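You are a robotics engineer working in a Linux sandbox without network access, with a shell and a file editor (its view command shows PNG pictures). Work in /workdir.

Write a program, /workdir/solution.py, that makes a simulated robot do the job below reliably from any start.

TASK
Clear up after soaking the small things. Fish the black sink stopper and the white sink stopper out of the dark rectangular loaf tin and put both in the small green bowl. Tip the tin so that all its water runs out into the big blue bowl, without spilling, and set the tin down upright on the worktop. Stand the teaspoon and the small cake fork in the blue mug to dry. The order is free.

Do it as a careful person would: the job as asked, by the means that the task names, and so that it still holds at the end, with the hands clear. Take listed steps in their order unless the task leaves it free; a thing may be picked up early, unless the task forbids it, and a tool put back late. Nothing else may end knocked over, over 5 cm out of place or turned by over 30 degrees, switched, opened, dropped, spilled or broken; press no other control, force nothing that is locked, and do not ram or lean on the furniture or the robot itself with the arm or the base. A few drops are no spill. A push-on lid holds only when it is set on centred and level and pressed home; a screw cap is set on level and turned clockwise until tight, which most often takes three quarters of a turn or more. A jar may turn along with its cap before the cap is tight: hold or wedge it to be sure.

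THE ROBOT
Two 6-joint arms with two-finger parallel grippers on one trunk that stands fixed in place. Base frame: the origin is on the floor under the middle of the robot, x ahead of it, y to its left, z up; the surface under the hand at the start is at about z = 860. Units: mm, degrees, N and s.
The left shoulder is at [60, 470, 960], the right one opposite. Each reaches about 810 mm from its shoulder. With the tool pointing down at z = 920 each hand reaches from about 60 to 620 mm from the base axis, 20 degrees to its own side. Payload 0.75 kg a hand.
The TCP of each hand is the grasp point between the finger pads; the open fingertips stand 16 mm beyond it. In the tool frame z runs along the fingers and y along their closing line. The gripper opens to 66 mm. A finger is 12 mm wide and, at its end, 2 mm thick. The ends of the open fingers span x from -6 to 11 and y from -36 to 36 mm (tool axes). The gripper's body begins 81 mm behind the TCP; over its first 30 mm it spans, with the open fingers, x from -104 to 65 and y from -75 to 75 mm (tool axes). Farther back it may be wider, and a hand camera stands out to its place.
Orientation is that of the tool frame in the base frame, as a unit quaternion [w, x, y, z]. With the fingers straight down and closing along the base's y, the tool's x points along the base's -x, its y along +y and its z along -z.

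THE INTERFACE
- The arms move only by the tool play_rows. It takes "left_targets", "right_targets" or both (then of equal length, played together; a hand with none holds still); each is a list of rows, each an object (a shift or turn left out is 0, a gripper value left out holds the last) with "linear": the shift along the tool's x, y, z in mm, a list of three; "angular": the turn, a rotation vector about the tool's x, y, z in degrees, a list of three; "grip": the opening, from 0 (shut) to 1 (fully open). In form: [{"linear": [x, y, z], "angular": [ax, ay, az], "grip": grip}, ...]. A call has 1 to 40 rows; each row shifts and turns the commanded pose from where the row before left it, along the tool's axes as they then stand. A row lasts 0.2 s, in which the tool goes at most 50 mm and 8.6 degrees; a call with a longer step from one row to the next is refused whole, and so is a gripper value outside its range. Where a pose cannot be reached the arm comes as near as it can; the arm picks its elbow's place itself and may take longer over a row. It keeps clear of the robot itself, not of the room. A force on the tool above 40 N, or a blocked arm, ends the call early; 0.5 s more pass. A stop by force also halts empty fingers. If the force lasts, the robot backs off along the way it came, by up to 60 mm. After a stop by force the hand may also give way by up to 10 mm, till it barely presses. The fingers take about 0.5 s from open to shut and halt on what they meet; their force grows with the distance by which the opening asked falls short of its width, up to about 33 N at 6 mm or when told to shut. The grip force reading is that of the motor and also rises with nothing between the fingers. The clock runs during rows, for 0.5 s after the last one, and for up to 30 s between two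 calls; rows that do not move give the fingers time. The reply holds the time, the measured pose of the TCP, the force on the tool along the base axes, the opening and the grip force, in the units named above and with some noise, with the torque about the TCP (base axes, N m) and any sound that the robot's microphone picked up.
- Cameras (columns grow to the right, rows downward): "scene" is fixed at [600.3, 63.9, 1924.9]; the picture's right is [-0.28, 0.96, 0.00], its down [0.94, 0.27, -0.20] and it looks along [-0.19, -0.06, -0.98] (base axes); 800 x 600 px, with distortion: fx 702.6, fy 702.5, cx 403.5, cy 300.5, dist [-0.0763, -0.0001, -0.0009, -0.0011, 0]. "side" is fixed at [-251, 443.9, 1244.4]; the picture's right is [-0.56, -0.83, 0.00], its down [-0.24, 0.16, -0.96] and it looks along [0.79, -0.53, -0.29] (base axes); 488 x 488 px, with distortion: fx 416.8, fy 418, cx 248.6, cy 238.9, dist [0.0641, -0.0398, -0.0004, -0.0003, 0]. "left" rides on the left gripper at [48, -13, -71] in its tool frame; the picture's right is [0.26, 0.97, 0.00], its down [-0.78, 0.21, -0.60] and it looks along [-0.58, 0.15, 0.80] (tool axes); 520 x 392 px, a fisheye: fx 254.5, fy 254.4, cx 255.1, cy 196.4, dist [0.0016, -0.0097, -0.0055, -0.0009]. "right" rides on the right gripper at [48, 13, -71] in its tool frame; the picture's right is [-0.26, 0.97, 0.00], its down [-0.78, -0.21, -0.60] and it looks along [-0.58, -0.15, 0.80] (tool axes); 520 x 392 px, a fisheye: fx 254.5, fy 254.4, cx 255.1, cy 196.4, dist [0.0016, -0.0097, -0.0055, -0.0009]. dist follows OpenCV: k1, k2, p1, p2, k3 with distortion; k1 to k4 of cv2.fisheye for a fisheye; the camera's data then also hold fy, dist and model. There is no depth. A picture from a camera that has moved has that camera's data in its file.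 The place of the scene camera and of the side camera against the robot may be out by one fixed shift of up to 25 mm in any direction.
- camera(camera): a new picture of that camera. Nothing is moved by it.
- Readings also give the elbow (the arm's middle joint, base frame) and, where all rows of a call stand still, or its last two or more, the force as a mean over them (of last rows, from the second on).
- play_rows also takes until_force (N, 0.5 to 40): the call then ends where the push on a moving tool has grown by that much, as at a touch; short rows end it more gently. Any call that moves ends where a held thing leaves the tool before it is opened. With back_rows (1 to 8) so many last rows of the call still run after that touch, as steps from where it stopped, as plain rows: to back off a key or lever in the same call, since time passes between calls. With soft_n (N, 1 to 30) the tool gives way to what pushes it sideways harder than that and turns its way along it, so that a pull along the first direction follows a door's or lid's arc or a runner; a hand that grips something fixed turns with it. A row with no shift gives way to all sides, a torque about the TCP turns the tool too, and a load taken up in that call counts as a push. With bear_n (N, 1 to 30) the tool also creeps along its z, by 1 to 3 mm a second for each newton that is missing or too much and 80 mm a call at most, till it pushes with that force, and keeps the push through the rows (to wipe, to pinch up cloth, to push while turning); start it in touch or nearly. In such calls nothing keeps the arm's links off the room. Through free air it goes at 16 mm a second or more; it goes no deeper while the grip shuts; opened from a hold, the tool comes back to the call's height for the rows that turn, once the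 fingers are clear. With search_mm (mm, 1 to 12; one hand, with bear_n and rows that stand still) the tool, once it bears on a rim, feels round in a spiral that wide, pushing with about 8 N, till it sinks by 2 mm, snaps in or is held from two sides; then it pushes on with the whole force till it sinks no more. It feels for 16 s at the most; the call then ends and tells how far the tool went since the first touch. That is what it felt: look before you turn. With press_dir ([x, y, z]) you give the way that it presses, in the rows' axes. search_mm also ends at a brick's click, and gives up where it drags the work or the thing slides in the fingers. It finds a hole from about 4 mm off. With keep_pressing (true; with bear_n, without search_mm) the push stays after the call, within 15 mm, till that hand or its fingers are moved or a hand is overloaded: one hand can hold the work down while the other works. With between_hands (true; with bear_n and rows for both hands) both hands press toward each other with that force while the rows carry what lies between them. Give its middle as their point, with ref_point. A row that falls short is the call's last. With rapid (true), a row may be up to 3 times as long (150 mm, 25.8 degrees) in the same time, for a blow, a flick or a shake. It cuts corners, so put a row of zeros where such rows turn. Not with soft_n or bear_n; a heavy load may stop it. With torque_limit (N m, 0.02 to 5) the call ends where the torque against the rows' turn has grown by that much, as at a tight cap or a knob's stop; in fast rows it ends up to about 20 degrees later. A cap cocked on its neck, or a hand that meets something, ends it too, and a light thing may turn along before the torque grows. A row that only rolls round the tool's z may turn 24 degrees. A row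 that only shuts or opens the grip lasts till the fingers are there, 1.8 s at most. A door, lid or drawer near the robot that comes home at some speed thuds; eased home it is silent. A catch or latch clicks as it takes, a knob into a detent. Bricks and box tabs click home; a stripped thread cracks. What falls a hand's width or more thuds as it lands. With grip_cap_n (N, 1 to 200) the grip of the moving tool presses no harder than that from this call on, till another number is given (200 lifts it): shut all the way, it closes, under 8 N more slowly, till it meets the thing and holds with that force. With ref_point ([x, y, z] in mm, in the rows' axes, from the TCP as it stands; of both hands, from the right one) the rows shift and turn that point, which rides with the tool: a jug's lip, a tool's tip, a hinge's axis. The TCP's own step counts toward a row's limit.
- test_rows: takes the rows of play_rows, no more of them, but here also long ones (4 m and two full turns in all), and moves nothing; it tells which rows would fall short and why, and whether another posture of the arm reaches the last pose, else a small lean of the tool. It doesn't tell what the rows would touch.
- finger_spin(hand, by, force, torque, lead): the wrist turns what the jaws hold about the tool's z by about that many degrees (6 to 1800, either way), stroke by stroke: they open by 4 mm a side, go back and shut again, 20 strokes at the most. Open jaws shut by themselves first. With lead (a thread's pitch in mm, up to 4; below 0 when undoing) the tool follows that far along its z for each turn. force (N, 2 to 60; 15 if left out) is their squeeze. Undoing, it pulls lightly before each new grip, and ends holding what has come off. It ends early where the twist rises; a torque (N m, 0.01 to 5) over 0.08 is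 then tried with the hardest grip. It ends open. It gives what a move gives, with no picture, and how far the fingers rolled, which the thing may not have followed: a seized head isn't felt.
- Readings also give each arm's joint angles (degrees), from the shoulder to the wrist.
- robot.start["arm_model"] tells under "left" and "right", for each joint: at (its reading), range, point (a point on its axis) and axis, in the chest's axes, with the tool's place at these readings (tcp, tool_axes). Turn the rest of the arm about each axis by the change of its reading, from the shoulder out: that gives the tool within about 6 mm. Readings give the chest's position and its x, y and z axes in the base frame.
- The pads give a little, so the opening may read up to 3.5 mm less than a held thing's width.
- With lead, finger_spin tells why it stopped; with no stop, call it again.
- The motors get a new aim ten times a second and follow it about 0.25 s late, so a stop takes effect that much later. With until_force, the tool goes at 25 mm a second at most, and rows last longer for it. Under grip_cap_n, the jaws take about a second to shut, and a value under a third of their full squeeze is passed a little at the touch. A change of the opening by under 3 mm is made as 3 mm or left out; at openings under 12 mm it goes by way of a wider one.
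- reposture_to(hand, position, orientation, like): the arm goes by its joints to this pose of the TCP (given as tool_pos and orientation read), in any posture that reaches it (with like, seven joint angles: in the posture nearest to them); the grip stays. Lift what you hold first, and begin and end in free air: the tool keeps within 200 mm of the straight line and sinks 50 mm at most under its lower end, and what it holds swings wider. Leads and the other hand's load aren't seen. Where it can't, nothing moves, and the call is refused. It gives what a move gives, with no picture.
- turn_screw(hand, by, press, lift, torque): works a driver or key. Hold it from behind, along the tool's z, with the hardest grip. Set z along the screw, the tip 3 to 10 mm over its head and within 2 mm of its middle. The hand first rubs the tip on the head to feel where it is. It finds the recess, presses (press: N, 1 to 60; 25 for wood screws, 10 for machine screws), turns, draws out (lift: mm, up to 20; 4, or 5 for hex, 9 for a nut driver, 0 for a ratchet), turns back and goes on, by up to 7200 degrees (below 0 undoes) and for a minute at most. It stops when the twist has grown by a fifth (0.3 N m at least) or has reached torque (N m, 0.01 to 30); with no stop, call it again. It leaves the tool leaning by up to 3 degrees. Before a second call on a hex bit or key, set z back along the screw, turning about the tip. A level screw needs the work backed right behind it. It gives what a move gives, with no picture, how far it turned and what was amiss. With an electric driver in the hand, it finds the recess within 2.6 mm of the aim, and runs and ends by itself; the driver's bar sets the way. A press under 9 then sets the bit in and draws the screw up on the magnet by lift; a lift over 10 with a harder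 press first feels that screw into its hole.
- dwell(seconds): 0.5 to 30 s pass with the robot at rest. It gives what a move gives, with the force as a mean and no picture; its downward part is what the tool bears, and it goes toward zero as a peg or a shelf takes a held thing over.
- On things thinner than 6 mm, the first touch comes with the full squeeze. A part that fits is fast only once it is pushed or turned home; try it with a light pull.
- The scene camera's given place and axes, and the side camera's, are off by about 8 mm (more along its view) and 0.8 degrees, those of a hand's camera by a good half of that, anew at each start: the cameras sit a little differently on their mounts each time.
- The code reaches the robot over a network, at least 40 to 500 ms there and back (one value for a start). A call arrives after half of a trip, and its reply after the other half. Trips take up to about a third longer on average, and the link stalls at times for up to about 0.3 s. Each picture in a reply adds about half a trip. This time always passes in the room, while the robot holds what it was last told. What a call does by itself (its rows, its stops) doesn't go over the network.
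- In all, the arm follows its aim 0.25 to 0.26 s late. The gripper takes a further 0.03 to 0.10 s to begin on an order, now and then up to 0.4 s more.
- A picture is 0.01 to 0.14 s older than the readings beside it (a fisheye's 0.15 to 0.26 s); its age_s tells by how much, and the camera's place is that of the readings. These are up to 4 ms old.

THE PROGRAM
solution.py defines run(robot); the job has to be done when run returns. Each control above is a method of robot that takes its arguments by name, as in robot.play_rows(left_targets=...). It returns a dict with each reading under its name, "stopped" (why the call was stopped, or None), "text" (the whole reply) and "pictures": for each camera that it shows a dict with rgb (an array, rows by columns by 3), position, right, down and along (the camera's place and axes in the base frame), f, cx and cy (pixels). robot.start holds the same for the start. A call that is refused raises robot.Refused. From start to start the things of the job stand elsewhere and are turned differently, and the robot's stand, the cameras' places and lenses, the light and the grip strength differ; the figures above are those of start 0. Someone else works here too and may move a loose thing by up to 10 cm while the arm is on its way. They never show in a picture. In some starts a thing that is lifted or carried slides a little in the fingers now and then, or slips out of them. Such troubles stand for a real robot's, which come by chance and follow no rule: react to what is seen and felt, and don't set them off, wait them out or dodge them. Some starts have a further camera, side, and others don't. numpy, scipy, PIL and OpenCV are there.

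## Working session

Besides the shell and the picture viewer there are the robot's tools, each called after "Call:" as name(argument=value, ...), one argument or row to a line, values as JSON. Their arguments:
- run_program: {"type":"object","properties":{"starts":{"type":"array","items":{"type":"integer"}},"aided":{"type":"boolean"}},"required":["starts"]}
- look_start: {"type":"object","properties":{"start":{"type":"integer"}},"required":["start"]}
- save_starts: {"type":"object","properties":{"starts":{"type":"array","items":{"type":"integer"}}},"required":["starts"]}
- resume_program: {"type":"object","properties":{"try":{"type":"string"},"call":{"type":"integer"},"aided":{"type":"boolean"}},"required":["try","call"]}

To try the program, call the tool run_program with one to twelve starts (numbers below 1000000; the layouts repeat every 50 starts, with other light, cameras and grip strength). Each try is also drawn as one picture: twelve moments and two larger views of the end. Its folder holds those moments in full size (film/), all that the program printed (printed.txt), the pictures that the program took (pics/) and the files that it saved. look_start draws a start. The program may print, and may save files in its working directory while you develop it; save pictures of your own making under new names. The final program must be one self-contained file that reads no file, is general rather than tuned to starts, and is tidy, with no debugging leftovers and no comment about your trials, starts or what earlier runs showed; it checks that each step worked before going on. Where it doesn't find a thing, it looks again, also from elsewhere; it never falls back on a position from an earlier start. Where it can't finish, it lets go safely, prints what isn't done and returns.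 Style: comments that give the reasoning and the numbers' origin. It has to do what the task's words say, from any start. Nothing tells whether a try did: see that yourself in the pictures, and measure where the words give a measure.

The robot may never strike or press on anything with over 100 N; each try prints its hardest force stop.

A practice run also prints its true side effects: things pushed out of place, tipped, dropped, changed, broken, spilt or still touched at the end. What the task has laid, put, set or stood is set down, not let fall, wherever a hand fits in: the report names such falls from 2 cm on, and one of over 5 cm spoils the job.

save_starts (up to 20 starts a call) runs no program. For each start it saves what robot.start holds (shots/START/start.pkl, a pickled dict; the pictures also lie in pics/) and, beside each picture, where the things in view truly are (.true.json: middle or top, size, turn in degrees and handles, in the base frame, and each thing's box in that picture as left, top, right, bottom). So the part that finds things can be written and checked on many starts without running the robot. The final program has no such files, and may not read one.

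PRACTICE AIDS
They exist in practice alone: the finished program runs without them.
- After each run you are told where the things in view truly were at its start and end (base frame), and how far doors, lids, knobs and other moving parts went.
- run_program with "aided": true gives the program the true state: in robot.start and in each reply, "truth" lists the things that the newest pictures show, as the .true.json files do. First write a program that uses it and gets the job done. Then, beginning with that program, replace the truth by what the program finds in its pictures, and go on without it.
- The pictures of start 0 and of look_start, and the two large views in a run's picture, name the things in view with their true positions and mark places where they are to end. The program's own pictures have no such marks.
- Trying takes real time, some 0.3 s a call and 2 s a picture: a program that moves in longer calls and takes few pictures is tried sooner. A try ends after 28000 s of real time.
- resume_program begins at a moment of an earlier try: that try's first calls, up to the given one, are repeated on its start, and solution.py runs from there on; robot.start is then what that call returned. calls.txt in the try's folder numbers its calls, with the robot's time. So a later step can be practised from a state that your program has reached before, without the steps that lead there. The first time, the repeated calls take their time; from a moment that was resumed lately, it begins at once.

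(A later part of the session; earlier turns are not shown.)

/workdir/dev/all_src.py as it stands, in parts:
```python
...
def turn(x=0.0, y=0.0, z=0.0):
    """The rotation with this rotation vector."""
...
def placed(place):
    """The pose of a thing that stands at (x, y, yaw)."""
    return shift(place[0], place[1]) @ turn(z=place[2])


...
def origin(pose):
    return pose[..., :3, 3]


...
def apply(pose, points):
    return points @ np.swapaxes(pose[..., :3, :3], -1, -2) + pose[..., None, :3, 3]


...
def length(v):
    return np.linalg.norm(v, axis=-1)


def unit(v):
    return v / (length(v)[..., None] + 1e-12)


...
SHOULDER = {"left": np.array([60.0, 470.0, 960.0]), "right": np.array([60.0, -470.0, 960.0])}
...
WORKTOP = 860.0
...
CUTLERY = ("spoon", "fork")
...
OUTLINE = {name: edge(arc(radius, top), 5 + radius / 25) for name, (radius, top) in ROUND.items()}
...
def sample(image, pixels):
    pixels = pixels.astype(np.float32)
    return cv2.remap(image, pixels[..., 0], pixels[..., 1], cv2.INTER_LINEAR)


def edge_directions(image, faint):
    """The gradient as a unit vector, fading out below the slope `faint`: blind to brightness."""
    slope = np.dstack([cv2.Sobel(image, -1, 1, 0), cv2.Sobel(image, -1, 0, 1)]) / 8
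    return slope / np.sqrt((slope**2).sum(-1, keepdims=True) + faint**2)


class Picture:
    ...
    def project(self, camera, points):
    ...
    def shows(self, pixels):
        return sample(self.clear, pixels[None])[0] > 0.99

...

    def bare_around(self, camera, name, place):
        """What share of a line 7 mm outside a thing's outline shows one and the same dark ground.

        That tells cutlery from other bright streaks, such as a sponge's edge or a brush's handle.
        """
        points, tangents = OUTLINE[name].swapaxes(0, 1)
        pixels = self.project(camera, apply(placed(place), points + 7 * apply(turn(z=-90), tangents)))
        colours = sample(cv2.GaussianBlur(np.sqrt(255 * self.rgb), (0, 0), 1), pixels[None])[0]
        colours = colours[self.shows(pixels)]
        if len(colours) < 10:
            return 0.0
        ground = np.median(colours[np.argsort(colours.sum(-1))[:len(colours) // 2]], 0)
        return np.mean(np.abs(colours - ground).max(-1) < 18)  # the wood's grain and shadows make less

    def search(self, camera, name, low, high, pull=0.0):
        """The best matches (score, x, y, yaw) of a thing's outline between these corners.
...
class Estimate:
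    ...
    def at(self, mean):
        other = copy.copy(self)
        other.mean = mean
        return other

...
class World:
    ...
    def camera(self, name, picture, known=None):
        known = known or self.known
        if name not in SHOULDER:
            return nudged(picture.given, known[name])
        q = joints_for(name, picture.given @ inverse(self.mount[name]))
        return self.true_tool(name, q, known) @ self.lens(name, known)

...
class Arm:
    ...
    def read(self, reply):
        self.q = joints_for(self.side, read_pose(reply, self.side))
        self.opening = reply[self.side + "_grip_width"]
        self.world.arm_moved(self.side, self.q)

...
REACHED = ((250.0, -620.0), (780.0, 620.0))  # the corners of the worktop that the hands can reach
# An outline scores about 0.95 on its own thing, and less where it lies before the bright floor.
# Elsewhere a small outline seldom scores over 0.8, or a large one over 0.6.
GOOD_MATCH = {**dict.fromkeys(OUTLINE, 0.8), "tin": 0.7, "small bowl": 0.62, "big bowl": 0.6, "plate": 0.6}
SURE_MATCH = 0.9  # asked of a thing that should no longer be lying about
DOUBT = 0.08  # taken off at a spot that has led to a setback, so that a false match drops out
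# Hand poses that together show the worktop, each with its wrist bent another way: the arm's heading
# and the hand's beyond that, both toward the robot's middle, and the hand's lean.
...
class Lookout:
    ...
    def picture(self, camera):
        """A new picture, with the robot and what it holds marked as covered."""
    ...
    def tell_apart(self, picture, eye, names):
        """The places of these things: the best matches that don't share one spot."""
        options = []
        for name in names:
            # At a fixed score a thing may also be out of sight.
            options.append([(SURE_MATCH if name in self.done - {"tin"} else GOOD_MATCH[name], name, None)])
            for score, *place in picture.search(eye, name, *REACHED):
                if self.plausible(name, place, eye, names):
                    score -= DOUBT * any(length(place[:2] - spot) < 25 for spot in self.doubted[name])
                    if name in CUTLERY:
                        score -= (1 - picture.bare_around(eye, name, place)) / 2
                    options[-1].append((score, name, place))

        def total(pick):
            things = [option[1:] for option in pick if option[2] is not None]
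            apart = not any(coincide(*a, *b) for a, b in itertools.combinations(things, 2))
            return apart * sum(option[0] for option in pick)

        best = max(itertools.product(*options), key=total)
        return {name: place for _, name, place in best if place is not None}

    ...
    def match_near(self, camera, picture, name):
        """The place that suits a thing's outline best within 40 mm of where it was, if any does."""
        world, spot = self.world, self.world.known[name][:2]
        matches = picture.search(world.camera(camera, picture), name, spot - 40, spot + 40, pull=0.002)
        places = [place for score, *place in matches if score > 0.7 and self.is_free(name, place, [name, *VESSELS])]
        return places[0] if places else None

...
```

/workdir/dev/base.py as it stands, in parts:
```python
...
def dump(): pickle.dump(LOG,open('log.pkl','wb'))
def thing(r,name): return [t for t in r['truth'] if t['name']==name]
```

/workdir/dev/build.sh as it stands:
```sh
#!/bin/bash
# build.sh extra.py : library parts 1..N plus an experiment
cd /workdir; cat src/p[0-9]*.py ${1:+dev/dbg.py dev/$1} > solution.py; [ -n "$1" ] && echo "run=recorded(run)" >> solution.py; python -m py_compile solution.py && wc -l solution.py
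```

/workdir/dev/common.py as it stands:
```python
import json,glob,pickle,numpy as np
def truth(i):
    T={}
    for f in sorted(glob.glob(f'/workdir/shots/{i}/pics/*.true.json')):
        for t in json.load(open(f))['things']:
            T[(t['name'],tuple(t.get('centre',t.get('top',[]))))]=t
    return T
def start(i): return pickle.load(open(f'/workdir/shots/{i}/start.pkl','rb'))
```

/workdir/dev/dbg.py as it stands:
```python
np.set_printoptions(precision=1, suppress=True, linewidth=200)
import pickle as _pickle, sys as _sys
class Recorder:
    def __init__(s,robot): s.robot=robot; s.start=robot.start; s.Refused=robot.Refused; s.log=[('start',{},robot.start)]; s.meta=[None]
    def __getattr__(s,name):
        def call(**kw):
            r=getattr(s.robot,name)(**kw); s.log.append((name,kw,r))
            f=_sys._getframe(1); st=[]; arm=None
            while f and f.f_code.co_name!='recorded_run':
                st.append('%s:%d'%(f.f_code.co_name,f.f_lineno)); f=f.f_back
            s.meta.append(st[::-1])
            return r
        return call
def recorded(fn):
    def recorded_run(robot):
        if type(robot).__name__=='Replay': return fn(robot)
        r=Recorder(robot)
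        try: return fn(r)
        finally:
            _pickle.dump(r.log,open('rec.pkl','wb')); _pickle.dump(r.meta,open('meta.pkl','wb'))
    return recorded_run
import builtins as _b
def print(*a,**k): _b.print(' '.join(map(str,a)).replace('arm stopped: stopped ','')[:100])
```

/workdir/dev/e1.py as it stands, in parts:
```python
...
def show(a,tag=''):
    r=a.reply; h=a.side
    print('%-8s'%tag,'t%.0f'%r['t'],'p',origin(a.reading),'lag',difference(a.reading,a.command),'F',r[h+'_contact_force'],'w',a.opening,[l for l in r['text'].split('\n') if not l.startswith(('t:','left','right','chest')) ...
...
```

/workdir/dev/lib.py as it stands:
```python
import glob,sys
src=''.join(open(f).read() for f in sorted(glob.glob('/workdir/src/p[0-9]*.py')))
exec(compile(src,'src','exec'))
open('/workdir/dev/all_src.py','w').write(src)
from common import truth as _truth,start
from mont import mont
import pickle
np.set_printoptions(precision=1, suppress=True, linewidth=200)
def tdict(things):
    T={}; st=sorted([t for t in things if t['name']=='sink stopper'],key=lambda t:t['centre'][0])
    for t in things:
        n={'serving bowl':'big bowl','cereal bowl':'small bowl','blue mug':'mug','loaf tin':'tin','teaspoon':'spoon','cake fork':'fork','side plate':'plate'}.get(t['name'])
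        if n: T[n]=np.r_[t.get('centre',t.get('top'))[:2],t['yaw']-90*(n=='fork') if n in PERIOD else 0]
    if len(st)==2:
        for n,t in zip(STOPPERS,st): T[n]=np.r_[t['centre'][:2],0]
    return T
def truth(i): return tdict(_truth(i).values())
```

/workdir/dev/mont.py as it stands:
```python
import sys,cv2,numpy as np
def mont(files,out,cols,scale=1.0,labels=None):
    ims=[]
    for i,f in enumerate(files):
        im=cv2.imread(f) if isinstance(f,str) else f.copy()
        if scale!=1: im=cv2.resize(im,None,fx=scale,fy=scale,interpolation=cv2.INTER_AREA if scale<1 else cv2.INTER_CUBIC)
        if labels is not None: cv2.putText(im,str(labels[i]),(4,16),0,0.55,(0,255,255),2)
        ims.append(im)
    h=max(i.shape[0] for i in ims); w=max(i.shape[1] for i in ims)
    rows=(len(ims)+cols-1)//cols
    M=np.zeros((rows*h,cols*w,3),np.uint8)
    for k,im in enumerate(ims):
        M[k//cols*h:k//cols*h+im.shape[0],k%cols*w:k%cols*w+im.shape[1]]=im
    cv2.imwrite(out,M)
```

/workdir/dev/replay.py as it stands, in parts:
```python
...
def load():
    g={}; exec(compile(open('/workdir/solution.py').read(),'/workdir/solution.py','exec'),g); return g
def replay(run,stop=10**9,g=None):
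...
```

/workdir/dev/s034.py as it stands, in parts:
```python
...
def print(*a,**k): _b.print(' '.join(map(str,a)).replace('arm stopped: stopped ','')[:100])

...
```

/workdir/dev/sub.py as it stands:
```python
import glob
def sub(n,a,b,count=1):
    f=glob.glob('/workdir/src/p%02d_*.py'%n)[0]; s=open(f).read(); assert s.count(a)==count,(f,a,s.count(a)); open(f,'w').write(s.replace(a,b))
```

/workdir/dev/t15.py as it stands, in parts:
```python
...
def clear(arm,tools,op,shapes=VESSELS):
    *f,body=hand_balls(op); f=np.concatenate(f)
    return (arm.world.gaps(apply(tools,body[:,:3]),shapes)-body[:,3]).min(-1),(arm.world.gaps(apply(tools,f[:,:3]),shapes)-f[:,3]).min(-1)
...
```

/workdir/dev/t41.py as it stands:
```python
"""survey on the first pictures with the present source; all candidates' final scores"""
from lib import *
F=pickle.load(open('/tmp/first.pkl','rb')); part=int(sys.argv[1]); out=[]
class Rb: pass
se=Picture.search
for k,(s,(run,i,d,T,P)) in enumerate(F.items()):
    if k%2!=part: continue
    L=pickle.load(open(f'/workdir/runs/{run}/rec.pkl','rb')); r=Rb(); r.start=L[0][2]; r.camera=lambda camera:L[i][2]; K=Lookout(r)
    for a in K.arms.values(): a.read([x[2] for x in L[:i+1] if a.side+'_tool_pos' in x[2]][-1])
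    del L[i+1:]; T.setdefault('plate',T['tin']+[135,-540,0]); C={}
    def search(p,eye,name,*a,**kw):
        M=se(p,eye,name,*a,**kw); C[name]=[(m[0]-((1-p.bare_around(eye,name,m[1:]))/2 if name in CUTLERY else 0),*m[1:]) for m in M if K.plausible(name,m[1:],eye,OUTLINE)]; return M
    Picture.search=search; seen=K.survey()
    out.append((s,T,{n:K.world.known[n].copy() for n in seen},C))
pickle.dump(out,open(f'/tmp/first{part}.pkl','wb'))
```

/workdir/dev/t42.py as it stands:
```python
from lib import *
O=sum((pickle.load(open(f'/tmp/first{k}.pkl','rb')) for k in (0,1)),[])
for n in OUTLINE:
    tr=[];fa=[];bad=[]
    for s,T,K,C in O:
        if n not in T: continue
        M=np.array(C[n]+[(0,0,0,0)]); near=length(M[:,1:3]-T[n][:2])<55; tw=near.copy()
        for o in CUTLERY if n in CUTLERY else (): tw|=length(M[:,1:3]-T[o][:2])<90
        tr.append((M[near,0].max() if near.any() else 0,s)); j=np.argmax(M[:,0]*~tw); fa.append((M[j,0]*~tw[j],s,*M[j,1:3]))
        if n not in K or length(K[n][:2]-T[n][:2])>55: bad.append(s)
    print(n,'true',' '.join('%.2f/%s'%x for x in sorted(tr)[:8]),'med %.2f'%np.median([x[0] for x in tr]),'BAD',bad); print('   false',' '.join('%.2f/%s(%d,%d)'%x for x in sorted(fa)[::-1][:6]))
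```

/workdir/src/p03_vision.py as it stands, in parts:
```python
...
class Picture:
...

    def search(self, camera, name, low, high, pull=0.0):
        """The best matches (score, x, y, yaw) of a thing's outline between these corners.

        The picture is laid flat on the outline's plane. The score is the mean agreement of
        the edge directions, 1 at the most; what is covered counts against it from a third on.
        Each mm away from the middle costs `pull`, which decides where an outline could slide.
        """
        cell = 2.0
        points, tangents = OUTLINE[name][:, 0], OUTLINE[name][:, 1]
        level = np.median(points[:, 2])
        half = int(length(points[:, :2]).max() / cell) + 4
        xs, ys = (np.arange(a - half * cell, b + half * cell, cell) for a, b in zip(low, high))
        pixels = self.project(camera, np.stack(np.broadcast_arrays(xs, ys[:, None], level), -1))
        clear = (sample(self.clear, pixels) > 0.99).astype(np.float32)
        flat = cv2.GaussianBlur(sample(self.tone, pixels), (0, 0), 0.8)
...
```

View /workdir/dev/z.png

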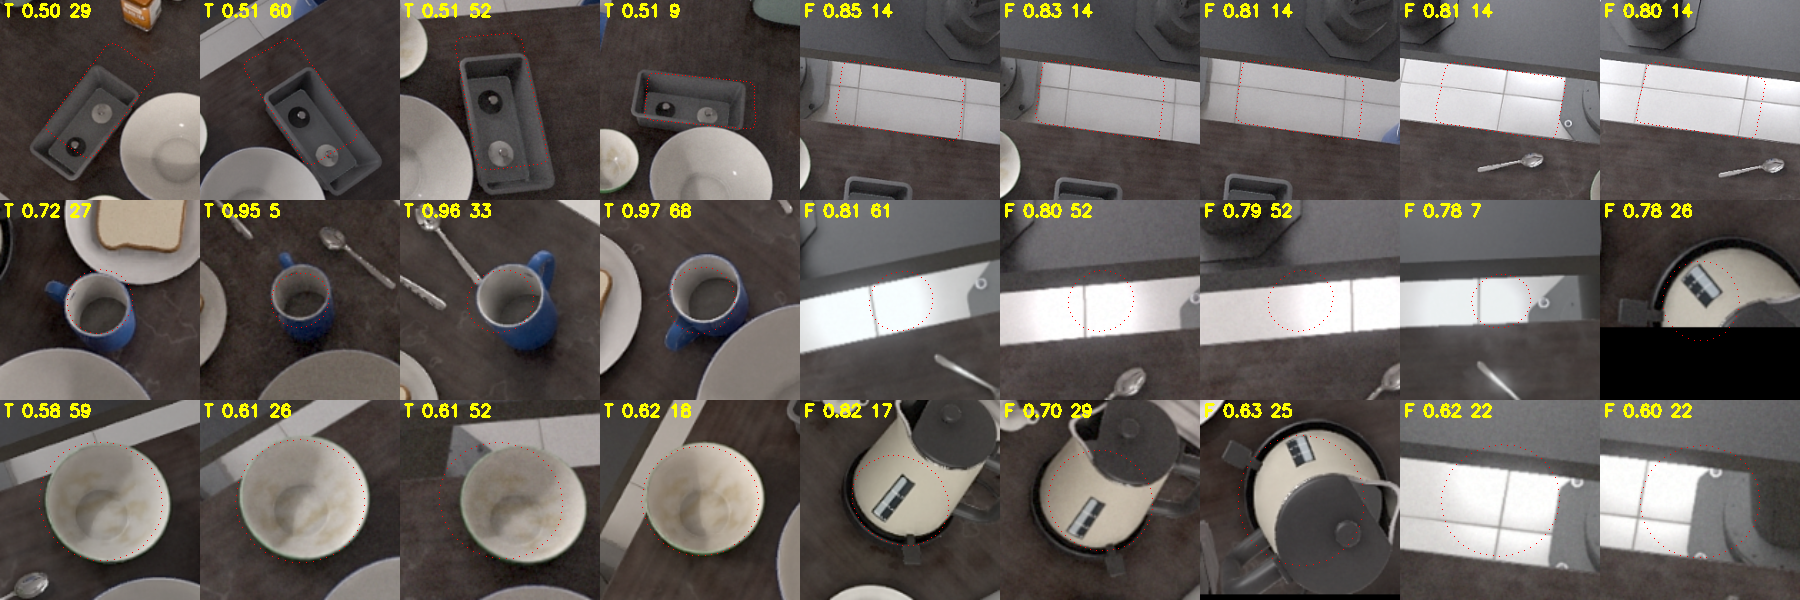

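```bash
cd /workdir/dev; python - <<'E'
from sub import sub
sub(3,'''class Picture:''','''def doubled(directions):
    """Directions and, beside them, the same at twice the angle, which a reversal leaves as it is."""
    x, y = directions[..., 0], directions[..., 1]
    return np.stack([x, y, x * x - y * y, 2 * x * y], -1)


class Picture:''')
sub(3,'''        field = edge_directions(flat, 2.0) * clear[..., None]
''','''        field = doubled(edge_directions(flat, 2.0)) * clear[..., None]
''')
sub(3,'''            stencil = np.zeros((2 * half + 1, 2 * half + 1, 3), np.float32)
            normals = apply(turn(z=yaw + 90), tangents) + [0, 0, 1]
            np.add.at(stencil, (row, column), normals / len(points))
            match = cv2.matchTemplate(field, np.ascontiguousarray(stencil[..., :2]), cv2.TM_CCORR)
            share = cv2.matchTemplate(clear, np.ascontiguousarray(stencil[..., 2]), cv2.TM_CCORR)
''','''            stencil = np.zeros((2 * half + 1, 2 * half + 1, 5), np.float32)
            normals = np.c_[doubled(apply(turn(z=yaw + 90), tangents)) / 2, np.ones(len(points))]
            np.add.at(stencil, (row, column), normals / len(points))
            match = cv2.matchTemplate(field, np.ascontiguousarray(stencil[..., :4]), cv2.TM_CCORR)
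            share = cv2.matchTemplate(clear, np.ascontiguousarray(stencil[..., 4]), cv2.TM_CCORR)
''')
sub(6,'''        if unit(origin(eye) - [*spot, WORKTOP])[2] < 0.5:
            return False
''','''        if unit(origin(eye) - [*spot, WORKTOP])[2] < 0.5:
            return False
        if min(length(spot - shoulder[:2]) for shoulder in SHOULDER.values()) > 780:
            return False
''')
E
time (python t41.py 0 & python t41.py 1; wait); python t42.py
```

```text
big bowl true 0.71/68 0.86/72 0.88/22 0.89/5 0.89/56 0.90/58 0.90/55 0.92/14 med 0.99 BAD []
   false 0.00/9(544,170) 0.00/75(566,132) 0.00/72(670,148) 0.00/7(568,184) 0.00/68(530,126) 0.00/66(614,130)
small bowl true 0.74/59 0.74/18 0.76/26 0.76/52 0.77/62 0.77/9 0.81/21 0.82/7 med 0.98 BAD []
   false 0.00/9(300,180) 0.00/75(348,-8) 0.00/72(476,164) 0.00/7(352,122) 0.00/68(306,126) 0.00/66(378,102)
mug true 0.81/27 0.93/33 0.94/5 0.95/17 0.96/23 0.96/53 0.96/61 0.97/50 med 0.97 BAD []
   false 0.69/61(268,-262) 0.68/52(314,-216) 0.65/5(286,-16) 0.64/7(268,-228) 0.64/16(260,-204) 0.64/55(272,-216)
plate true 0.72/7 0.98/27 0.99/72 0.99/54 0.99/68 0.99/12 0.99/29 0.99/53 med 1.00 BAD []
   false 0.00/9(618,-164) 0.00/75(652,-190) 0.00/72(746,-192) 0.00/7(634,-148) 0.00/68(602,-214) 0.00/66(684,-202)
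tin true 0.72/9 0.76/68 0.79/62 0.80/58 0.82/53 0.84/17 0.85/18 0.86/7 med 0.95 BAD []
   false 0.78/14(316,318) 0.75/5(290,-120) 0.71/55(292,-342) 0.70/22(334,-246) 0.68/72(326,-410) 0.68/75(544,350)
black stopper true 0.88/62 0.89/59 0.90/9 0.90/15 0.91/68 0.91/66 0.92/56 0.92/22 med 0.94 BAD []
   false 0.00/9(412,364) 0.00/75(474,338) 0.00/72(560,380) 0.00/7(464,388) 0.00/68(430,340) 0.00/66(506,344)
white stopper true 0.78/62 0.90/9 0.93/24 0.93/54 0.94/18 0.95/12 0.95/56 0.95/39 med 0.96 BAD ['62']
   false 0.64/51(296,-10) 0.62/22(352,-224) 0.60/17(774,408) 0.59/75(264,596) 0.59/55(318,-294) 0.59/5(332,-22)
spoon true 0.73/7 0.78/27 0.83/53 0.84/56 0.85/59 0.85/9 0.86/51 0.87/20 med 0.92 BAD ['7', '27']
   false 0.63/59(700,-372) 0.58/5(442,-42) 0.55/7(668,-414) 0.52/54(776,-404) 0.52/23(712,-614) 0.51/64(356,604)
fork true 0.78/7 0.79/54 0.79/62 0.81/11 0.81/24 0.82/29 0.82/72 0.82/55 med 0.87 BAD ['7', '54', '62']
   false 0.60/59(700,-370) 0.59/7(342,-606) 0.53/17(768,-302) 0.52/5(440,-40) 0.51/20(308,-184) 0.49/64(356,608)
real	2m30.599s
user	4m44.511s
sys	0m4.243s
```

```bash
cd /workdir/dev; cat > t44.py <<'E'
"""old and new scores of match_near on recorded runs"""
import sys,pickle,copy,numpy as np,replay as R,lib
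from lib import tdict
out=[]
for run in sys.argv[2:]:
    g={}; exec(compile(open('s%s.py'%run[:3]).read(),'s','exec'),g); g['print']=lambda *a,**k:None
    L=g['Lookout']; orig=L.match_near
    def mn(s,camera,p,name):
        W=s.world; spot=W.known[name][:2]; eye=W.camera(camera,p)
        a=p.search(eye,name,spot-40,spot+40,pull=.002); b=lib.Picture.search(p,eye,name,spot-40,spot+40,pull=.002)
        T={}
        for k in range(s.robot.i+1):
            if s.robot.log[k][2].get('truth'): T.update(tdict(s.robot.log[k][2]['truth']))
        out.append((run,s.robot.i,camera,name,a[:1],b[:1],T.get(name),W.known[name].copy()))
        return orig(s,camera,p,name)
    L.match_near=mn; R.replay(run,10**9,g)
pickle.dump(out,open(sys.argv[1],'wb'))
E
time (python t44.py /tmp/n0.pkl 032_start50 032_start52 032_start54 032_start56 032_start59 034_start62 & python t44.py /tmp/n1.pkl 032_start51 032_start53 032_start55 032_start57 032_start60 034_start66; wait); cat > t45.py <<'E'
from lib import *
np.set_printoptions(precision=2)
O=pickle.load(open('/tmp/n0.pkl','rb'))+pickle.load(open('/tmp/n1.pkl','rb'))
for n in OUTLINE:
  for sc in (0,1):
    v=[o for o in O if o[3]==n and (o[2]=='scene')==sc]
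    if not v: continue
    a=np.array([o[4][0] if len(o[4]) else np.zeros(4) for o in v]); b=np.array([o[5][0] if len(o[5]) else np.zeros(4) for o in v])
    print(n,'scene' if sc else 'hand',len(v),'old',np.percentile(a[:,0],[0,5,25,50]),'new',np.percentile(b[:,0],[0,5,25,50]))
    for o,x,y in zip(v,a,b):
        e=lambda m:length(m[1:3]-o[6][:2]) if o[6] is not None and m[0] else -1
        if min(x[0],y[0]+.08)<.72 or length(x[1:3]-y[1:3])>5: print('     ',o[0][:3]+o[0][-3:],o[1],'old %.2f e%d new %.2f e%d'%(x[0],e(x),y[0],e(y)),'belief e%d'%(length(o[7][:2]-o[6][:2]) if o[6] is not None else -1))
E
python t45.py
```

```text
Still running in the background as job /tmp/bash_jobs.1000/cb7c41e58094 (pid 9826).
```

```bash
cat /tmp/bash_jobs.1000/cb7c41e58094/stdout | cut -c1-150 | head -150
```

```text
big bowl scene 70 old [0.57 0.66 0.84 0.93] new [0.57 0.66 0.84 0.93]
      032t50 116 old 0.65 e9 new 0.65 e9 belief e9
      032t50 119 old 0.57 e7 new 0.57 e9 belief e9
      032t54 99 old 0.68 e5 new 0.68 e5 belief e7
      032t54 102 old 0.66 e5 new 0.66 e5 belief e7
      032t54 105 old 0.59 e7 new 0.59 e7 belief e7
      032t56 95 old 0.91 e6 new 0.90 e3 belief e3
      032t56 122 old 0.91 e7 new 0.90 e2 belief e2
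      032t59 107 old 0.72 e5 new 0.71 e5 belief e6
      032t59 110 old 0.65 e7 new 0.65 e7 belief e6
      032t51 110 old 0.68 e2 new 0.68 e3 belief e6
      032t55 96 old 0.90 e6 new 0.91 e6 belief e5
      032t55 123 old 0.90 e6 new 0.90 e6 belief e5
small bowl hand 49 old [0.   0.   0.   0.53] new [0.   0.   0.52 0.58]
      032t50 36 old 0.71 e10 new 0.75 e7 belief e7
      032t50 38 old 0.00 e-1 new 0.52 e7 belief e7
      032t50 76 old 0.51 e7 new 0.55 e4 belief e6
      032t52 39 old 0.63 e7 new 0.71 e7 belief e6
      032t52 41 old 0.00 e-1 new 0.00 e-1 belief e6
      032t52 69 old 0.60 e9 new 0.57 e9 belief e6
      032t52 71 old 0.53 e8 new 0.56 e8 belief e6
      032t54 36 old 0.51 e15 new 0.51 e15 belief e5
      032t54 38 old 0.52 e6 new 0.52 e5 belief e5
      032t54 63 old 0.67 e9 new 0.66 e9 belief e4
      032t54 65 old 0.59 e6 new 0.55 e6 belief e5
      032t56 38 old 0.65 e5 new 0.64 e3 belief e3
      032t56 63 old 0.67 e4 new 0.66 e4 belief e4
      032t56 65 old 0.71 e6 new 0.70 e6 belief e4
      032t59 41 old 0.64 e8 new 0.71 e7 belief e6
      032t59 43 old 0.51 e8 new 0.00 e-1 belief e6
      032t59 72 old 0.00 e-1 new 0.56 e5 belief e5
      032t59 74 old 0.00 e-1 new 0.00 e-1 belief e5
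      032t51 36 old 0.70 e2 new 0.76 e1 belief e3
      032t51 38 old 0.00 e-1 new 0.55 e3 belief e4
      032t51 63 old 0.53 e6 new 0.59 e6 belief e3
      032t51 65 old 0.00 e-1 new 0.57 e4 belief e4
      032t51 67 old 0.00 e-1 new 0.00 e-1 belief e4
      032t53 36 old 0.00 e-1 new 0.58 e5 belief e5
      032t53 38 old 0.00 e-1 new 0.00 e-1 belief e6
      032t53 40 old 0.00 e-1 new 0.00 e-1 belief e6
      032t53 62 old 0.00 e-1 new 0.58 e8 belief e5
      032t53 64 old 0.00 e-1 new 0.50 e5 belief e5
      032t55 38 old 0.59 e4 new 0.58 e4 belief e4
      032t55 63 old 0.68 e1 new 0.67 e1 belief e5
      032t55 65 old 0.66 e7 new 0.65 e7 belief e5
      032t57 40 old 0.00 e-1 new 0.56 e3 belief e3
      032t57 65 old 0.62 e6 new 0.62 e7 belief e3
      032t57 67 old 0.00 e-1 new 0.55 e7 belief e4
      032t57 69 old 0.00 e-1 new 0.00 e-1 belief e3
      032t60 36 old 0.54 e6 new 0.65 e6 belief e6
      032t60 38 old 0.00 e-1 new 0.59 e4 belief e6
      032t60 40 old 0.00 e-1 new 0.00 e-1 belief e6
      032t60 62 old 0.52 e6 new 0.61 e6 belief e6
      032t60 64 old 0.00 e-1 new 0.58 e4 belief e6
      032t60 66 old 0.52 e11 new 0.51 e11 belief e6
small bowl scene 16 old [0.   0.   0.57 0.71] new [0.   0.   0.55 0.7 ]
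      032t50 79 old 0.66 e4 new 0.66 e4 belief e6
      032t54 41 old 0.72 e5 new 0.72 e5 belief e5
      032t54 44 old 0.69 e7 new 0.68 e7 belief e5
      032t56 68 old 0.58 e0 new 0.54 e0 belief e3
      032t56 71 old 0.53 e3 new 0.00 e-1 belief e3
      032t51 70 old 0.71 e5 new 0.71 e3 belief e4
      032t55 44 old 0.71 e5 new 0.69 e5 belief e5
      032t55 68 old 0.00 e-1 new 0.00 e-1 belief e4
      032t55 71 old 0.00 e-1 new 0.00 e-1 belief e5
      032t57 72 old 0.71 e2 new 0.71 e2 belief e3
      032t60 69 old 0.56 e4 new 0.55 e4 belief e6
mug hand 6 old [0.5  0.51 0.52 0.53] new [0.   0.13 0.51 0.52]
      032t54 178 old 0.50 e9 new 0.00 e-1 belief e5
      032t56 178 old 0.52 e1 new 0.52 e1 belief e1
      032t59 202 old 0.54 e10 new 0.54 e10 belief e3
      032t53 154 old 0.55 e6 new 0.53 e6 belief e7
      032t57 178 old 0.52 e4 new 0.51 e2 belief e0
mug scene 69 old [0.   0.54 0.8  0.93] new [0.   0.53 0.76 0.9 ]
      032t50 164 old 0.71 e9 new 0.68 e9 belief e9
      032t54 187 old 0.53 e10 new 0.50 e10 belief e6
      032t56 184 old 0.66 e1 new 0.63 e1 belief e1
      032t56 187 old 0.53 e4 new 0.00 e-1 belief e1
      034t62 110 old 0.62 e3 new 0.60 e3 belief e3
      032t51 189 old 0.70 e13 new 0.64 e13 belief e9
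      032t60 148 old 0.53 e6 new 0.51 e5 belief e5
      032t60 151 old 0.00 e-1 new 0.00 e-1 belief e4
      032t60 154 old 0.70 e3 new 0.68 e3 belief e7
      032t60 157 old 0.69 e1 new 0.66 e3 belief e4
      032t60 199 old 0.56 e5 new 0.55 e5 belief e5
      032t60 202 old 0.64 e6 new 0.62 e5 belief e5
      034t66 89 old 0.63 e10 new 0.60 e10 belief e10
tin hand 40 old [0.52 0.56 0.65 0.69] new [0.51 0.54 0.64 0.69]
      032t50 90 old 0.65 e6 new 0.64 e6 belief e8
      032t50 92 old 0.57 e9 new 0.55 e9 belief e8
      032t52 88 old 0.69 e4 new 0.68 e4 belief e7
      032t52 90 old 0.58 e4 new 0.56 e4 belief e7
      032t54 80 old 0.68 e42 new 0.70 e44 belief e8
      032t54 82 old 0.69 e38 new 0.67 e8 belief e8
      032t54 84 old 0.67 e14 new 0.65 e12 belief e7
      032t56 82 old 0.65 e0 new 0.63 e0 belief e4
      032t56 84 old 0.56 e1 new 0.54 e1 belief e4
      032t59 85 old 0.68 e3 new 0.68 e3 belief e7
      032t59 87 old 0.60 e7 new 0.59 e7 belief e7
      032t59 89 old 0.52 e7 new 0.51 e7 belief e7
      032t51 81 old 0.65 e7 new 0.64 e7 belief e7
      032t51 83 old 0.58 e4 new 0.57 e5 belief e7
      032t53 81 old 0.67 e4 new 0.66 e4 belief e5
      032t53 83 old 0.56 e5 new 0.54 e5 belief e5
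      032t55 82 old 0.66 e7 new 0.64 e5 belief e6
      032t57 83 old 0.65 e5 new 0.64 e3 belief e4
      032t57 85 old 0.58 e4 new 0.57 e4 belief e4
      032t60 80 old 0.68 e4 new 0.67 e8 belief e8
      032t60 82 old 0.59 e2 new 0.57 e8 belief e8
tin scene 20 old [0.89 0.9  0.98 0.98] new [0.87 0.87 0.96 0.97]
black stopper hand 50 old [0.94 0.96 0.97 0.98] new [0.91 0.93 0.94 0.96]
white stopper hand 53 old [0.61 0.65 0.91 0.96] new [0.59 0.63 0.86 0.93]
      032t50 68 old 0.61 e9 new 0.68 e9 belief e9
      032t52 65 old 0.63 e6 new 0.60 e7 belief e7
      032t54 59 old 0.71 e7 new 0.64 e7 belief e7
      032t56 59 old 0.66 e3 new 0.64 e3 belief e3
      032t51 59 old 0.66 e7 new 0.65 e7 belief e7
      032t53 58 old 0.65 e4 new 0.59 e5 belief e5
      032t55 59 old 0.71 e8 new 0.66 e9 belief e8
      032t60 58 old 0.66 e7 new 0.61 e7 belief e7
spoon hand 87 old [0.   0.57 0.83 0.9 ] new [0.   0.   0.8  0.86]
      032t59 142 old 0.83 e9 new 0.80 e9 belief e7
      032t59 144 old 0.84 e13 new 0.78 e8 belief e12
      032t59 267 old 0.81 e34 new 0.82 e3 belief e2
      034t62 28 old 0.56 e19 new 0.00 e-1 belief e59
      034t62 68 old 0.00 e-1 new 0.00 e-1 belief e389
      034t62 71 old 0.60 e402 new 0.00 e-1 belief e386
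      034t62 74 old 0.55 e403 new 0.00 e-1 belief e386
      032t53 139 old 0.78 e16 new 0.70 e4 belief e5
      032t53 142 old 0.65 e22 new 0.64 e4 belief e6
      032t60 247 old 0.00 e-1 new 0.00 e-1 belief e296
      034t66 28 old 0.00 e-1 new 0.00 e-1 belief e41
spoon scene 6 old [0.   0.   0.15 0.72] new [0.   0.   0.14 0.67]
      034t62 29 old 0.00 e-1 new 0.00 e-1 belief e59
      034t62 69 old 0.61 e430 new 0.55 e430 belief e389
      032t60 248 old 0.00 e-1 new 0.00 e-1 belief e296
fork hand 59 old [0.   0.   0.81 0.86] new [0.   0.   0.76 0.81]
      034t62 125 old 0.00 e-1 new 0.00 e-1 belief e489
      034t62 128 old 0.00 e-1 new 0.00 e-1 belief e489
      034t62 131 old 0.00 e-1 new 0.00 e-1 belief e489
      034t62 238 old 0.73 e287 new 0.66 e289 belief e302
      034t62 267 old 0.70 e314 new 0.63 e314 belief e329
      034t62 294 old 0.54 e298 new 0.00 e-1 belief e293
      034t62 298 old 0.78 e310 new 0.76 e305 belief e297
      034t62 325 old 0.00 e-1 new 0.00 e-1 belief e289
```

```bash
cd /workdir/dev; python - <<'E'
from sub import sub
sub(3,'''    def bare_around(self, camera, name, place):
        """What share of a line 7 mm outside a thing's outline shows one and the same dark ground.

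        That tells cutlery from other bright streaks, such as a sponge's edge or a brush's handle.
        """
        points, tangents = OUTLINE[name].swapaxes(0, 1)
        pixels = self.project(camera, apply(placed(place), points + 7 * apply(turn(z=-90), tangents)))
        colours = sample(cv2.GaussianBlur(np.sqrt(255 * self.rgb), (0, 0), 1), pixels[None])[0]
        colours = colours[self.shows(pixels)]
        if len(colours) < 10:
            return 0.0
        ground = np.median(colours[np.argsort(colours.sum(-1))[:len(colours) // 2]], 0)
        return np.mean(np.abs(colours - ground).max(-1) < 18)  # the wood's grain and shadows make less
''','''    def colours_beside(self, camera, name, place, offset):
        """The colours along a line this far outside a thing's outline, the darkest first."""
        points, tangents = OUTLINE[name].swapaxes(0, 1)
        pixels = self.project(camera, apply(placed(place), points + offset * apply(turn(z=-90), tangents)))
        colours = sample(cv2.GaussianBlur(np.sqrt(255 * self.rgb), (0, 0), 1), pixels[None])[0]
        return np.array(sorted(colours[self.shows(pixels)], key=sum))

    def unlikeness(self, camera, name, place):
        """What is taken off a match for colours that the thing itself wouldn't show."""
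        if name not in ("tin", *CUTLERY):
            return 0.0
        outside = self.colours_beside(camera, name, place, 7)
        inside = self.colours_beside(camera, name, place, -15 if name == "tin" else -2)
        if min(len(outside), len(inside)) < 10:
            return 1.0
        ground = np.median(outside[:len(outside) // 2], 0)
        if name == "tin":  # it is nearly as dark as the worktop, unlike a strip of the tiled floor
            return float(np.median(inside) / ground.mean() > 1.6)
        # Cutlery has bare worktop all round, unlike a sponge's edge or a brush's handle. The wood's
        # grain and shadows stay within 18 tones.
        return np.mean(np.abs(outside - ground).max(-1) > 18) / 2
''')
sub(6,'''                    if name in CUTLERY:
                        score -= (1 - picture.bare_around(eye, name, place)) / 2
                    options[-1].append((score, name, place))
''','''                    options[-1].append((score - picture.unlikeness(eye, name, place), name, place))
''')
E
cat > t46.py <<'E'
from lib import *
np.set_printoptions(precision=2)
O=sum((pickle.load(open(f'/tmp/first{k}.pkl','rb')) for k in (0,1)),[]); F=pickle.load(open('/tmp/first.pkl','rb'))
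def ratio(p,eye,m):
    o=p.colours_beside(eye,'tin',m,7); i=p.colours_beside(eye,'tin',m,-15)
    return np.median(i)/np.median(o[:len(o)//2],0).mean() if min(len(o),len(i))>=10 else 9
tr=[];fa=[]
for s,T,K,C in O:
    p=Picture(F[s][2])
    for m in C['tin']:
        d=length(np.array(m[1:3])-T['tin'][:2])
        if m[0]>.58: (tr if d<55 else fa).append((ratio(p,p.given,m[1:]),m[0],d))
print('scene true',np.sort([x[0] for x in tr])[[0,-4,-3,-2,-1]]); print(np.array(sorted(fa))[:16].T)
tr=[];fa=[]
for f in sorted(glob.glob('/tmp/set_032*.pkl'))[:6]:
    for d in pickle.load(open(f,'rb')):
        if d['cam']=='scene': continue
        L=pickle.load(open(f"/workdir/runs/{d['run']}/rec.pkl",'rb')) if d['i']<10 else L
        p=Picture(L[d['i']][2]['pictures'][d['cam']])
        for m in p.search(d['eye'],'tin',*REACHED):
            dd=length(m[1:3]-d['T']['tin'][:2])
            if m[0]>.55 and unit(origin(d['eye'])-[*m[1:3],860])[2]>.5: (tr if dd<35 else fa).append((ratio(p,d['eye'],m[1:]),m[0],dd))
print('hand true');print(np.array(sorted(tr)).T); print(np.array(sorted(fa))[:16].T)
E
python t46.py
```

```text
scene true [1.17 1.87 1.89 1.93 2.05]
[[  1.41   1.44   1.46   1.54   1.62   1.74   1.78   1.83   1.86   1.89   1.97   2.     2.03   2.04   2.05   2.12]
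 [  0.66   0.68   0.59   0.59   0.65   0.6    0.66   0.61   0.6    0.64   0.62   0.78   0.78   0.77   0.7    0.68]
 [ 60.03  67.05  55.32  57.69  62.1   59.09  58.82  58.14  60.53  70.11  58.82 264.61 266.72 275.28 490.41 725.6 ]]
hand true
[[ 1.12  1.12  1.14  1.15  1.15  1.18  1.19  1.21  1.24  1.25  1.25  1.32  1.48  1.54  1.68  1.77  1.83  1.91]
 [ 0.79  0.73  0.81  0.83  0.84  0.66  0.55  0.62  0.94  0.71  0.78  0.71  0.73  0.86  0.96  0.88  0.88  0.86]
 [ 6.32  4.47  4.47  4.    6.   10.    4.47  6.32 10.    7.21  2.83  7.21  4.47  5.66  6.    6.32  8.25  2.  ]]
[[  1.16   1.16   1.16   1.27   1.87   1.98   2.  ]
 [  0.59   0.6    0.58   0.59   0.59   0.55   0.57]
 [ 90.   100.02  98.73  98.08 432.25 468.88 221.5 ]]
```

```bash
cd /workdir/dev; sed -i 's|return np.median(i)/np.median(o\[:len(o)//2\],0).mean() if|return np.median(i)/np.percentile(p.tone,98) if|' t46.py; python t46.py; sed -i 's|/np.percentile(p.tone,98) if|/255 if|; s|np.array(sorted(fa))\[:16\]|np.array(sorted(fa))[8:24]|' t46.py; python t46.py
```

```text
scene true [0.31 0.49 0.49 0.51 0.51]
[[   0.4     0.4     0.41    0.41    0.41    0.41    0.42    0.42    0.42    0.42    0.43    0.43    0.43    0.43    0.43    0.44]
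 [   0.63    0.68    0.58    0.59    0.58    0.65    0.59    0.63    0.6     0.66    0.64    0.64    0.63    0.61    0.66    0.62]
 [ 958.85   67.05  899.14   55.32 1001.95   62.1    57.69  889.43   59.09   58.82  918.04  915.16  930.06   58.14   60.03   58.82]]
hand true
[[ 0.41  0.41  0.42  0.42  0.43  0.43  0.44  0.44  0.45  0.45  0.46  0.46  0.47  0.47  0.49  0.5   0.52  0.52]
 [ 0.73  0.84  0.81  0.71  0.79  0.83  0.73  0.88  0.86  0.55  0.96  0.66  0.88  0.86  0.62  0.94  0.71  0.78]
 [ 4.47  6.    4.47  7.21  6.32  4.    4.47  8.25  2.    4.47  6.   10.    6.32  5.66  6.32 10.    7.21  2.83]]
[[  0.41   0.41   0.42   0.42   0.63   0.89   0.91]
 [  0.59   0.6    0.59   0.58   0.59   0.57   0.55]
 [ 90.   100.02  98.08  98.73 432.25 221.5  468.88]]
scene true [0.24 0.45 0.46 0.46 0.46]
[[   0.38    0.39    0.39    0.4     0.4     0.4     0.41    0.41    0.44    0.44    0.62    0.74    0.74    0.75    0.75    0.76]
 [   0.58    0.58    0.6     0.64    0.64    0.6     0.63    0.61    0.62    0.64    0.65    0.72    0.72    0.65    0.78    0.75]
 [1001.95  899.14   60.53  918.04  915.16   59.09  930.06   58.14   58.82   70.11  316.99  605.91  586.69  286.53  264.61  494.06]]
hand true
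[[ 0.36  0.38  0.38  0.39  0.39  0.39  0.4   0.42  0.42  0.42  0.42  0.45  0.45  0.46  0.46  0.47  0.47  0.48]
 [ 0.84  0.73  0.81  0.55  0.86  0.71  0.73  0.83  0.88  0.79  0.66  0.96  0.94  0.71  0.86  0.62  0.88  0.78]
 [ 6.    4.47  4.47  4.47  2.    7.21  4.47  4.    8.25  6.32 10.    6.   10.    7.21  5.66  6.32  6.32  2.83]]
[]
```

```bash
cd /workdir/dev; python - <<'E'
from sub import sub
import re
p='/workdir/src/p03_vision.py'; s=open(p).read()
a=s.index('    def colours_beside'); b=s.index('    def search(')
s=s[:a]+'''    def unlikeness(self, camera, name, place):
        """What is taken off a match for colours beside its outline that the thing wouldn't show."""
        if name not in ("tin", *CUTLERY):
            return 0.0
        points, tangents = OUTLINE[name].swapaxes(0, 1)
        line = points + (-15 if name == "tin" else 7) * apply(turn(z=-90), tangents)
        pixels = self.project(camera, apply(placed(place), line))
        colours = sample(cv2.GaussianBlur(np.sqrt(255 * self.rgb), (0, 0), 1), pixels[None])[0]
        colours = np.array(sorted(colours[self.shows(pixels)], key=sum))
        if len(colours) < 10:
            return 1.0
        if name == "tin":  # inside it has half the tone of white things, unlike a strip of tiled floor
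            return float(np.median(colours) > 0.65 * np.percentile(self.tone, 98))
        # Cutlery has bare worktop all round, unlike a sponge's edge or a brush's handle. The wood's
        # grain and shadows stay within 18 tones.
        worktop = np.median(colours[:len(colours) // 2], 0)
        return np.mean(np.abs(colours - worktop).max(-1) > 18) / 2

'''+s[b:]
open(p,'w').write(s)
sub(3,'''        The picture is laid flat on the outline's plane. The score is the mean agreement of
        the edge directions, 1 at the most; what is covered counts against it from a third on.
        Each mm away from the middle costs `pull`, which decides where an outline could slide.
''','''        The picture is laid flat on the outline's plane. The score is the mean agreement of the
        edge directions, 1 at the most. A rim that stands before something brighter counts as 0,
        and what is covered counts against it from a third on. Each mm away from the middle costs
        `pull`, which decides where an outline could slide.
''')
sub(6,'''# An outline scores about 0.95 on its own thing, and less where it lies before the bright floor.
# Elsewhere a small outline seldom scores over 0.8, or a large one over 0.6.
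GOOD_MATCH = {**dict.fromkeys(OUTLINE, 0.8), "tin": 0.7, "small bowl": 0.62, "big bowl": 0.6, "plate": 0.6}
SURE_MATCH = 0.9  # asked of a thing that should no longer be lying about
DOUBT = 0.08  # taken off at a spot that has led to a setback, so that a false match drops out
''','''# An outline scores 0.75 to 1 on its own thing. Elsewhere it stays under 0.65; the mug's small circle
# under 0.7, and the large circles under 0.5.
GOOD_MATCH = {**dict.fromkeys(OUTLINE, 0.68), "mug": 0.74, "small bowl": 0.62, "big bowl": 0.6, "plate": 0.6}
# More is asked of a thing that should no longer be lying about, and at a spot that has led to a
# setback, so that a false match drops out.
DOUBT = 0.06
''')
sub(6,'''            options.append([(SURE_MATCH if name in self.done - {"tin"} else GOOD_MATCH[name], name, None)])
''','''            options.append([(GOOD_MATCH[name] + DOUBT * (name in self.done - {"tin"}), name, None)])
''')
sub(6,'if score > 0.7 and','if score > 0.66 and')
E
sed -i 's/(m\[0\]-((1-p.bare_around(eye,name,m\[1:\]))\/2 if name in CUTLERY else 0),/(m[0]-p.unlikeness(eye,name,m[1:]),/' t41.py; time (python t41.py 0 & python t41.py 1; wait); python t42.py; sed -n 60,135p ../src/p06*
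```

```text
big bowl true 0.71/68 0.86/72 0.88/22 0.89/5 0.89/56 0.90/58 0.90/55 0.92/14 med 0.99 BAD []
   false 0.00/9(544,170) 0.00/75(566,132) 0.00/72(670,148) 0.00/7(568,184) 0.00/68(530,126) 0.00/66(614,130)
small bowl true 0.74/59 0.74/18 0.76/26 0.76/52 0.77/62 0.77/9 0.81/21 0.82/7 med 0.98 BAD []
   false 0.00/9(300,180) 0.00/75(348,-8) 0.00/72(476,164) 0.00/7(352,122) 0.00/68(306,126) 0.00/66(378,102)
mug true 0.81/27 0.93/33 0.94/5 0.95/17 0.96/23 0.96/53 0.96/61 0.97/50 med 0.97 BAD []
   false 0.69/61(268,-262) 0.68/52(314,-216) 0.65/5(286,-16) 0.64/7(268,-228) 0.64/16(260,-204) 0.64/55(272,-216)
plate true 0.72/7 0.98/27 0.99/72 0.99/54 0.99/68 0.99/12 0.99/29 0.99/53 med 1.00 BAD []
   false 0.00/9(618,-164) 0.00/75(652,-190) 0.00/72(746,-192) 0.00/7(634,-148) 0.00/68(602,-214) 0.00/66(684,-202)
tin true 0.72/9 0.76/68 0.79/62 0.80/58 0.82/53 0.84/17 0.85/18 0.86/7 med 0.95 BAD []
   false 0.68/75(544,350) 0.66/19(582,300) 0.66/72(636,362) 0.65/12(470,314) 0.64/57(600,384) 0.64/13(616,-534)
black stopper true 0.88/62 0.89/59 0.90/9 0.90/15 0.91/68 0.91/66 0.92/56 0.92/22 med 0.94 BAD []
   false 0.00/9(412,364) 0.00/75(474,338) 0.00/72(560,380) 0.00/7(464,388) 0.00/68(430,340) 0.00/66(506,344)
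white stopper true 0.78/62 0.90/9 0.93/24 0.93/54 0.94/18 0.95/12 0.95/56 0.95/39 med 0.96 BAD []
   false 0.64/51(296,-10) 0.62/22(352,-224) 0.60/17(774,408) 0.59/75(264,596) 0.59/55(318,-294) 0.59/5(332,-22)
spoon true 0.73/7 0.78/27 0.83/53 0.84/56 0.85/59 0.85/9 0.86/51 0.87/20 med 0.92 BAD []
   false 0.63/59(700,-372) 0.58/5(442,-42) 0.55/7(668,-414) 0.52/54(776,-404) 0.52/23(712,-614) 0.51/64(356,604)
fork true 0.78/7 0.79/54 0.79/62 0.81/11 0.81/24 0.82/29 0.82/72 0.82/55 med 0.87 BAD []
   false 0.60/59(700,-370) 0.59/7(342,-606) 0.53/17(768,-302) 0.52/5(440,-40) 0.51/20(308,-184) 0.49/64(356,608)
        heading = -25 * MIRROR[arm.side]
        pose = shift(*SHOULDER[arm.side]) @ turn(z=heading) @ shift(210, 0, 190) @ pointing(0)
        if length(origin(pose) - origin(arm.tool)) > 50:
            arm.rise()
            arm.swing(pose, opening=None if len(arm.load) else FULL_OPENING)

    def picture(self, camera):
        """A new picture, with the robot and what it holds marked as covered."""
        picture = Picture(self.robot.camera(camera=camera)["pictures"][camera])
        eye = self.world.camera(camera, picture)
        for side, arm in self.arms.items():
            if side == camera:
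                for line in both_fingers(FINGER_COVER, arm.opening):
                    picture.hide(picture.project(self.world.lens(side), edge(line, 6)[:, 0]))
            elif camera == "scene":
                self.scene = picture
                for balls in arm.parts():
                    picture.hide_balls(eye, balls)
            if len(arm.load) and camera in (side, "scene"):
                picture.hide_balls(eye, carried(arm.tool, arm.load))
        return picture

    def survey(self, camera="scene", names=tuple(OUTLINE)):
        """Search a picture all over for these things, and tell which of them it shows."""
        world, picture = self.world, self.picture(camera)
        if camera in SHOULDER:
            world.fit_things(camera, picture, world.lying - set(names))
        seen = set()
        # The large vessels come first: they set the picture's scale right for the smaller things.
        for group in (("tin", "big bowl", "plate"), ("small bowl", "mug"), STOPPERS, CUTLERY):
            eye = world.camera(camera, picture)
            if group == CUTLERY:  # a bright rim looks much like a handle
                for name in world.lying & set(VESSELS):
                    picture.hide_balls(eye, carried(world[name], vessel_balls(name)))
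            found = self.tell_apart(picture, eye, [name for name in group if name in names])
            for name, place in found.items():
                world.note(name, place)
            world.fit_things(camera, picture, found, rough=False)
            seen.update(found)
        if "mug" in seen:
            world.fit_mug_handle(camera, picture)
        return seen

    def tell_apart(self, picture, eye, names):
        """The places of these things: the best matches that don't share one spot."""
        options = []
        for name in names:
            # At a fixed score a thing may also be out of sight.
            options.append([(GOOD_MATCH[name] + DOUBT * (name in self.done - {"tin"}), name, None)])
            for score, *place in picture.search(eye, name, *REACHED):
                if self.plausible(name, place, eye, names):
                    score -= DOUBT * any(length(place[:2] - spot) < 25 for spot in self.doubted[name])
                    options[-1].append((score - picture.unlikeness(eye, name, place), name, place))

        def total(pick):
            things = [option[1:] for option in pick if option[2] is not None]
            apart = not any(coincide(*a, *b) for a, b in itertools.combinations(things, 2))
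            return apart * sum(option[0] for option in pick)

        best = max(itertools.product(*options), key=total)
        return {name: place for _, name, place in best if place is not None}

    def is_free(self, name, place, sought):
        """Whether a place isn't that of another thing, apart from those that are being sought."""
        world = self.world
        return not any(coincide(name, place, other, world.known[other]) for other in world.lying - set(sought))

    def plausible(self, name, place, eye, sought):
        """Loose things don't lie on a vessel's rim, nor are they sought where they belong."""
        spot = np.array(place[:2])
        # From flatter than 30 degrees anything is drawn out into a streak.
        if unit(origin(eye) - [*spot, WORKTOP])[2] < 0.5:
            return False
        if min(length(spot - shoulder[:2]) for shoulder in SHOULDER.values()) > 780:
            return False
        if name in VESSELS:
real	2m37.212s
user	4m57.233s
sys	0m4.865s
```

```bash
cd /workdir/dev; cp -r ../src ../old/src_f; ./build.sh none.py; cp ../solution.py s035.py
```

```text
1538 solution.py
```

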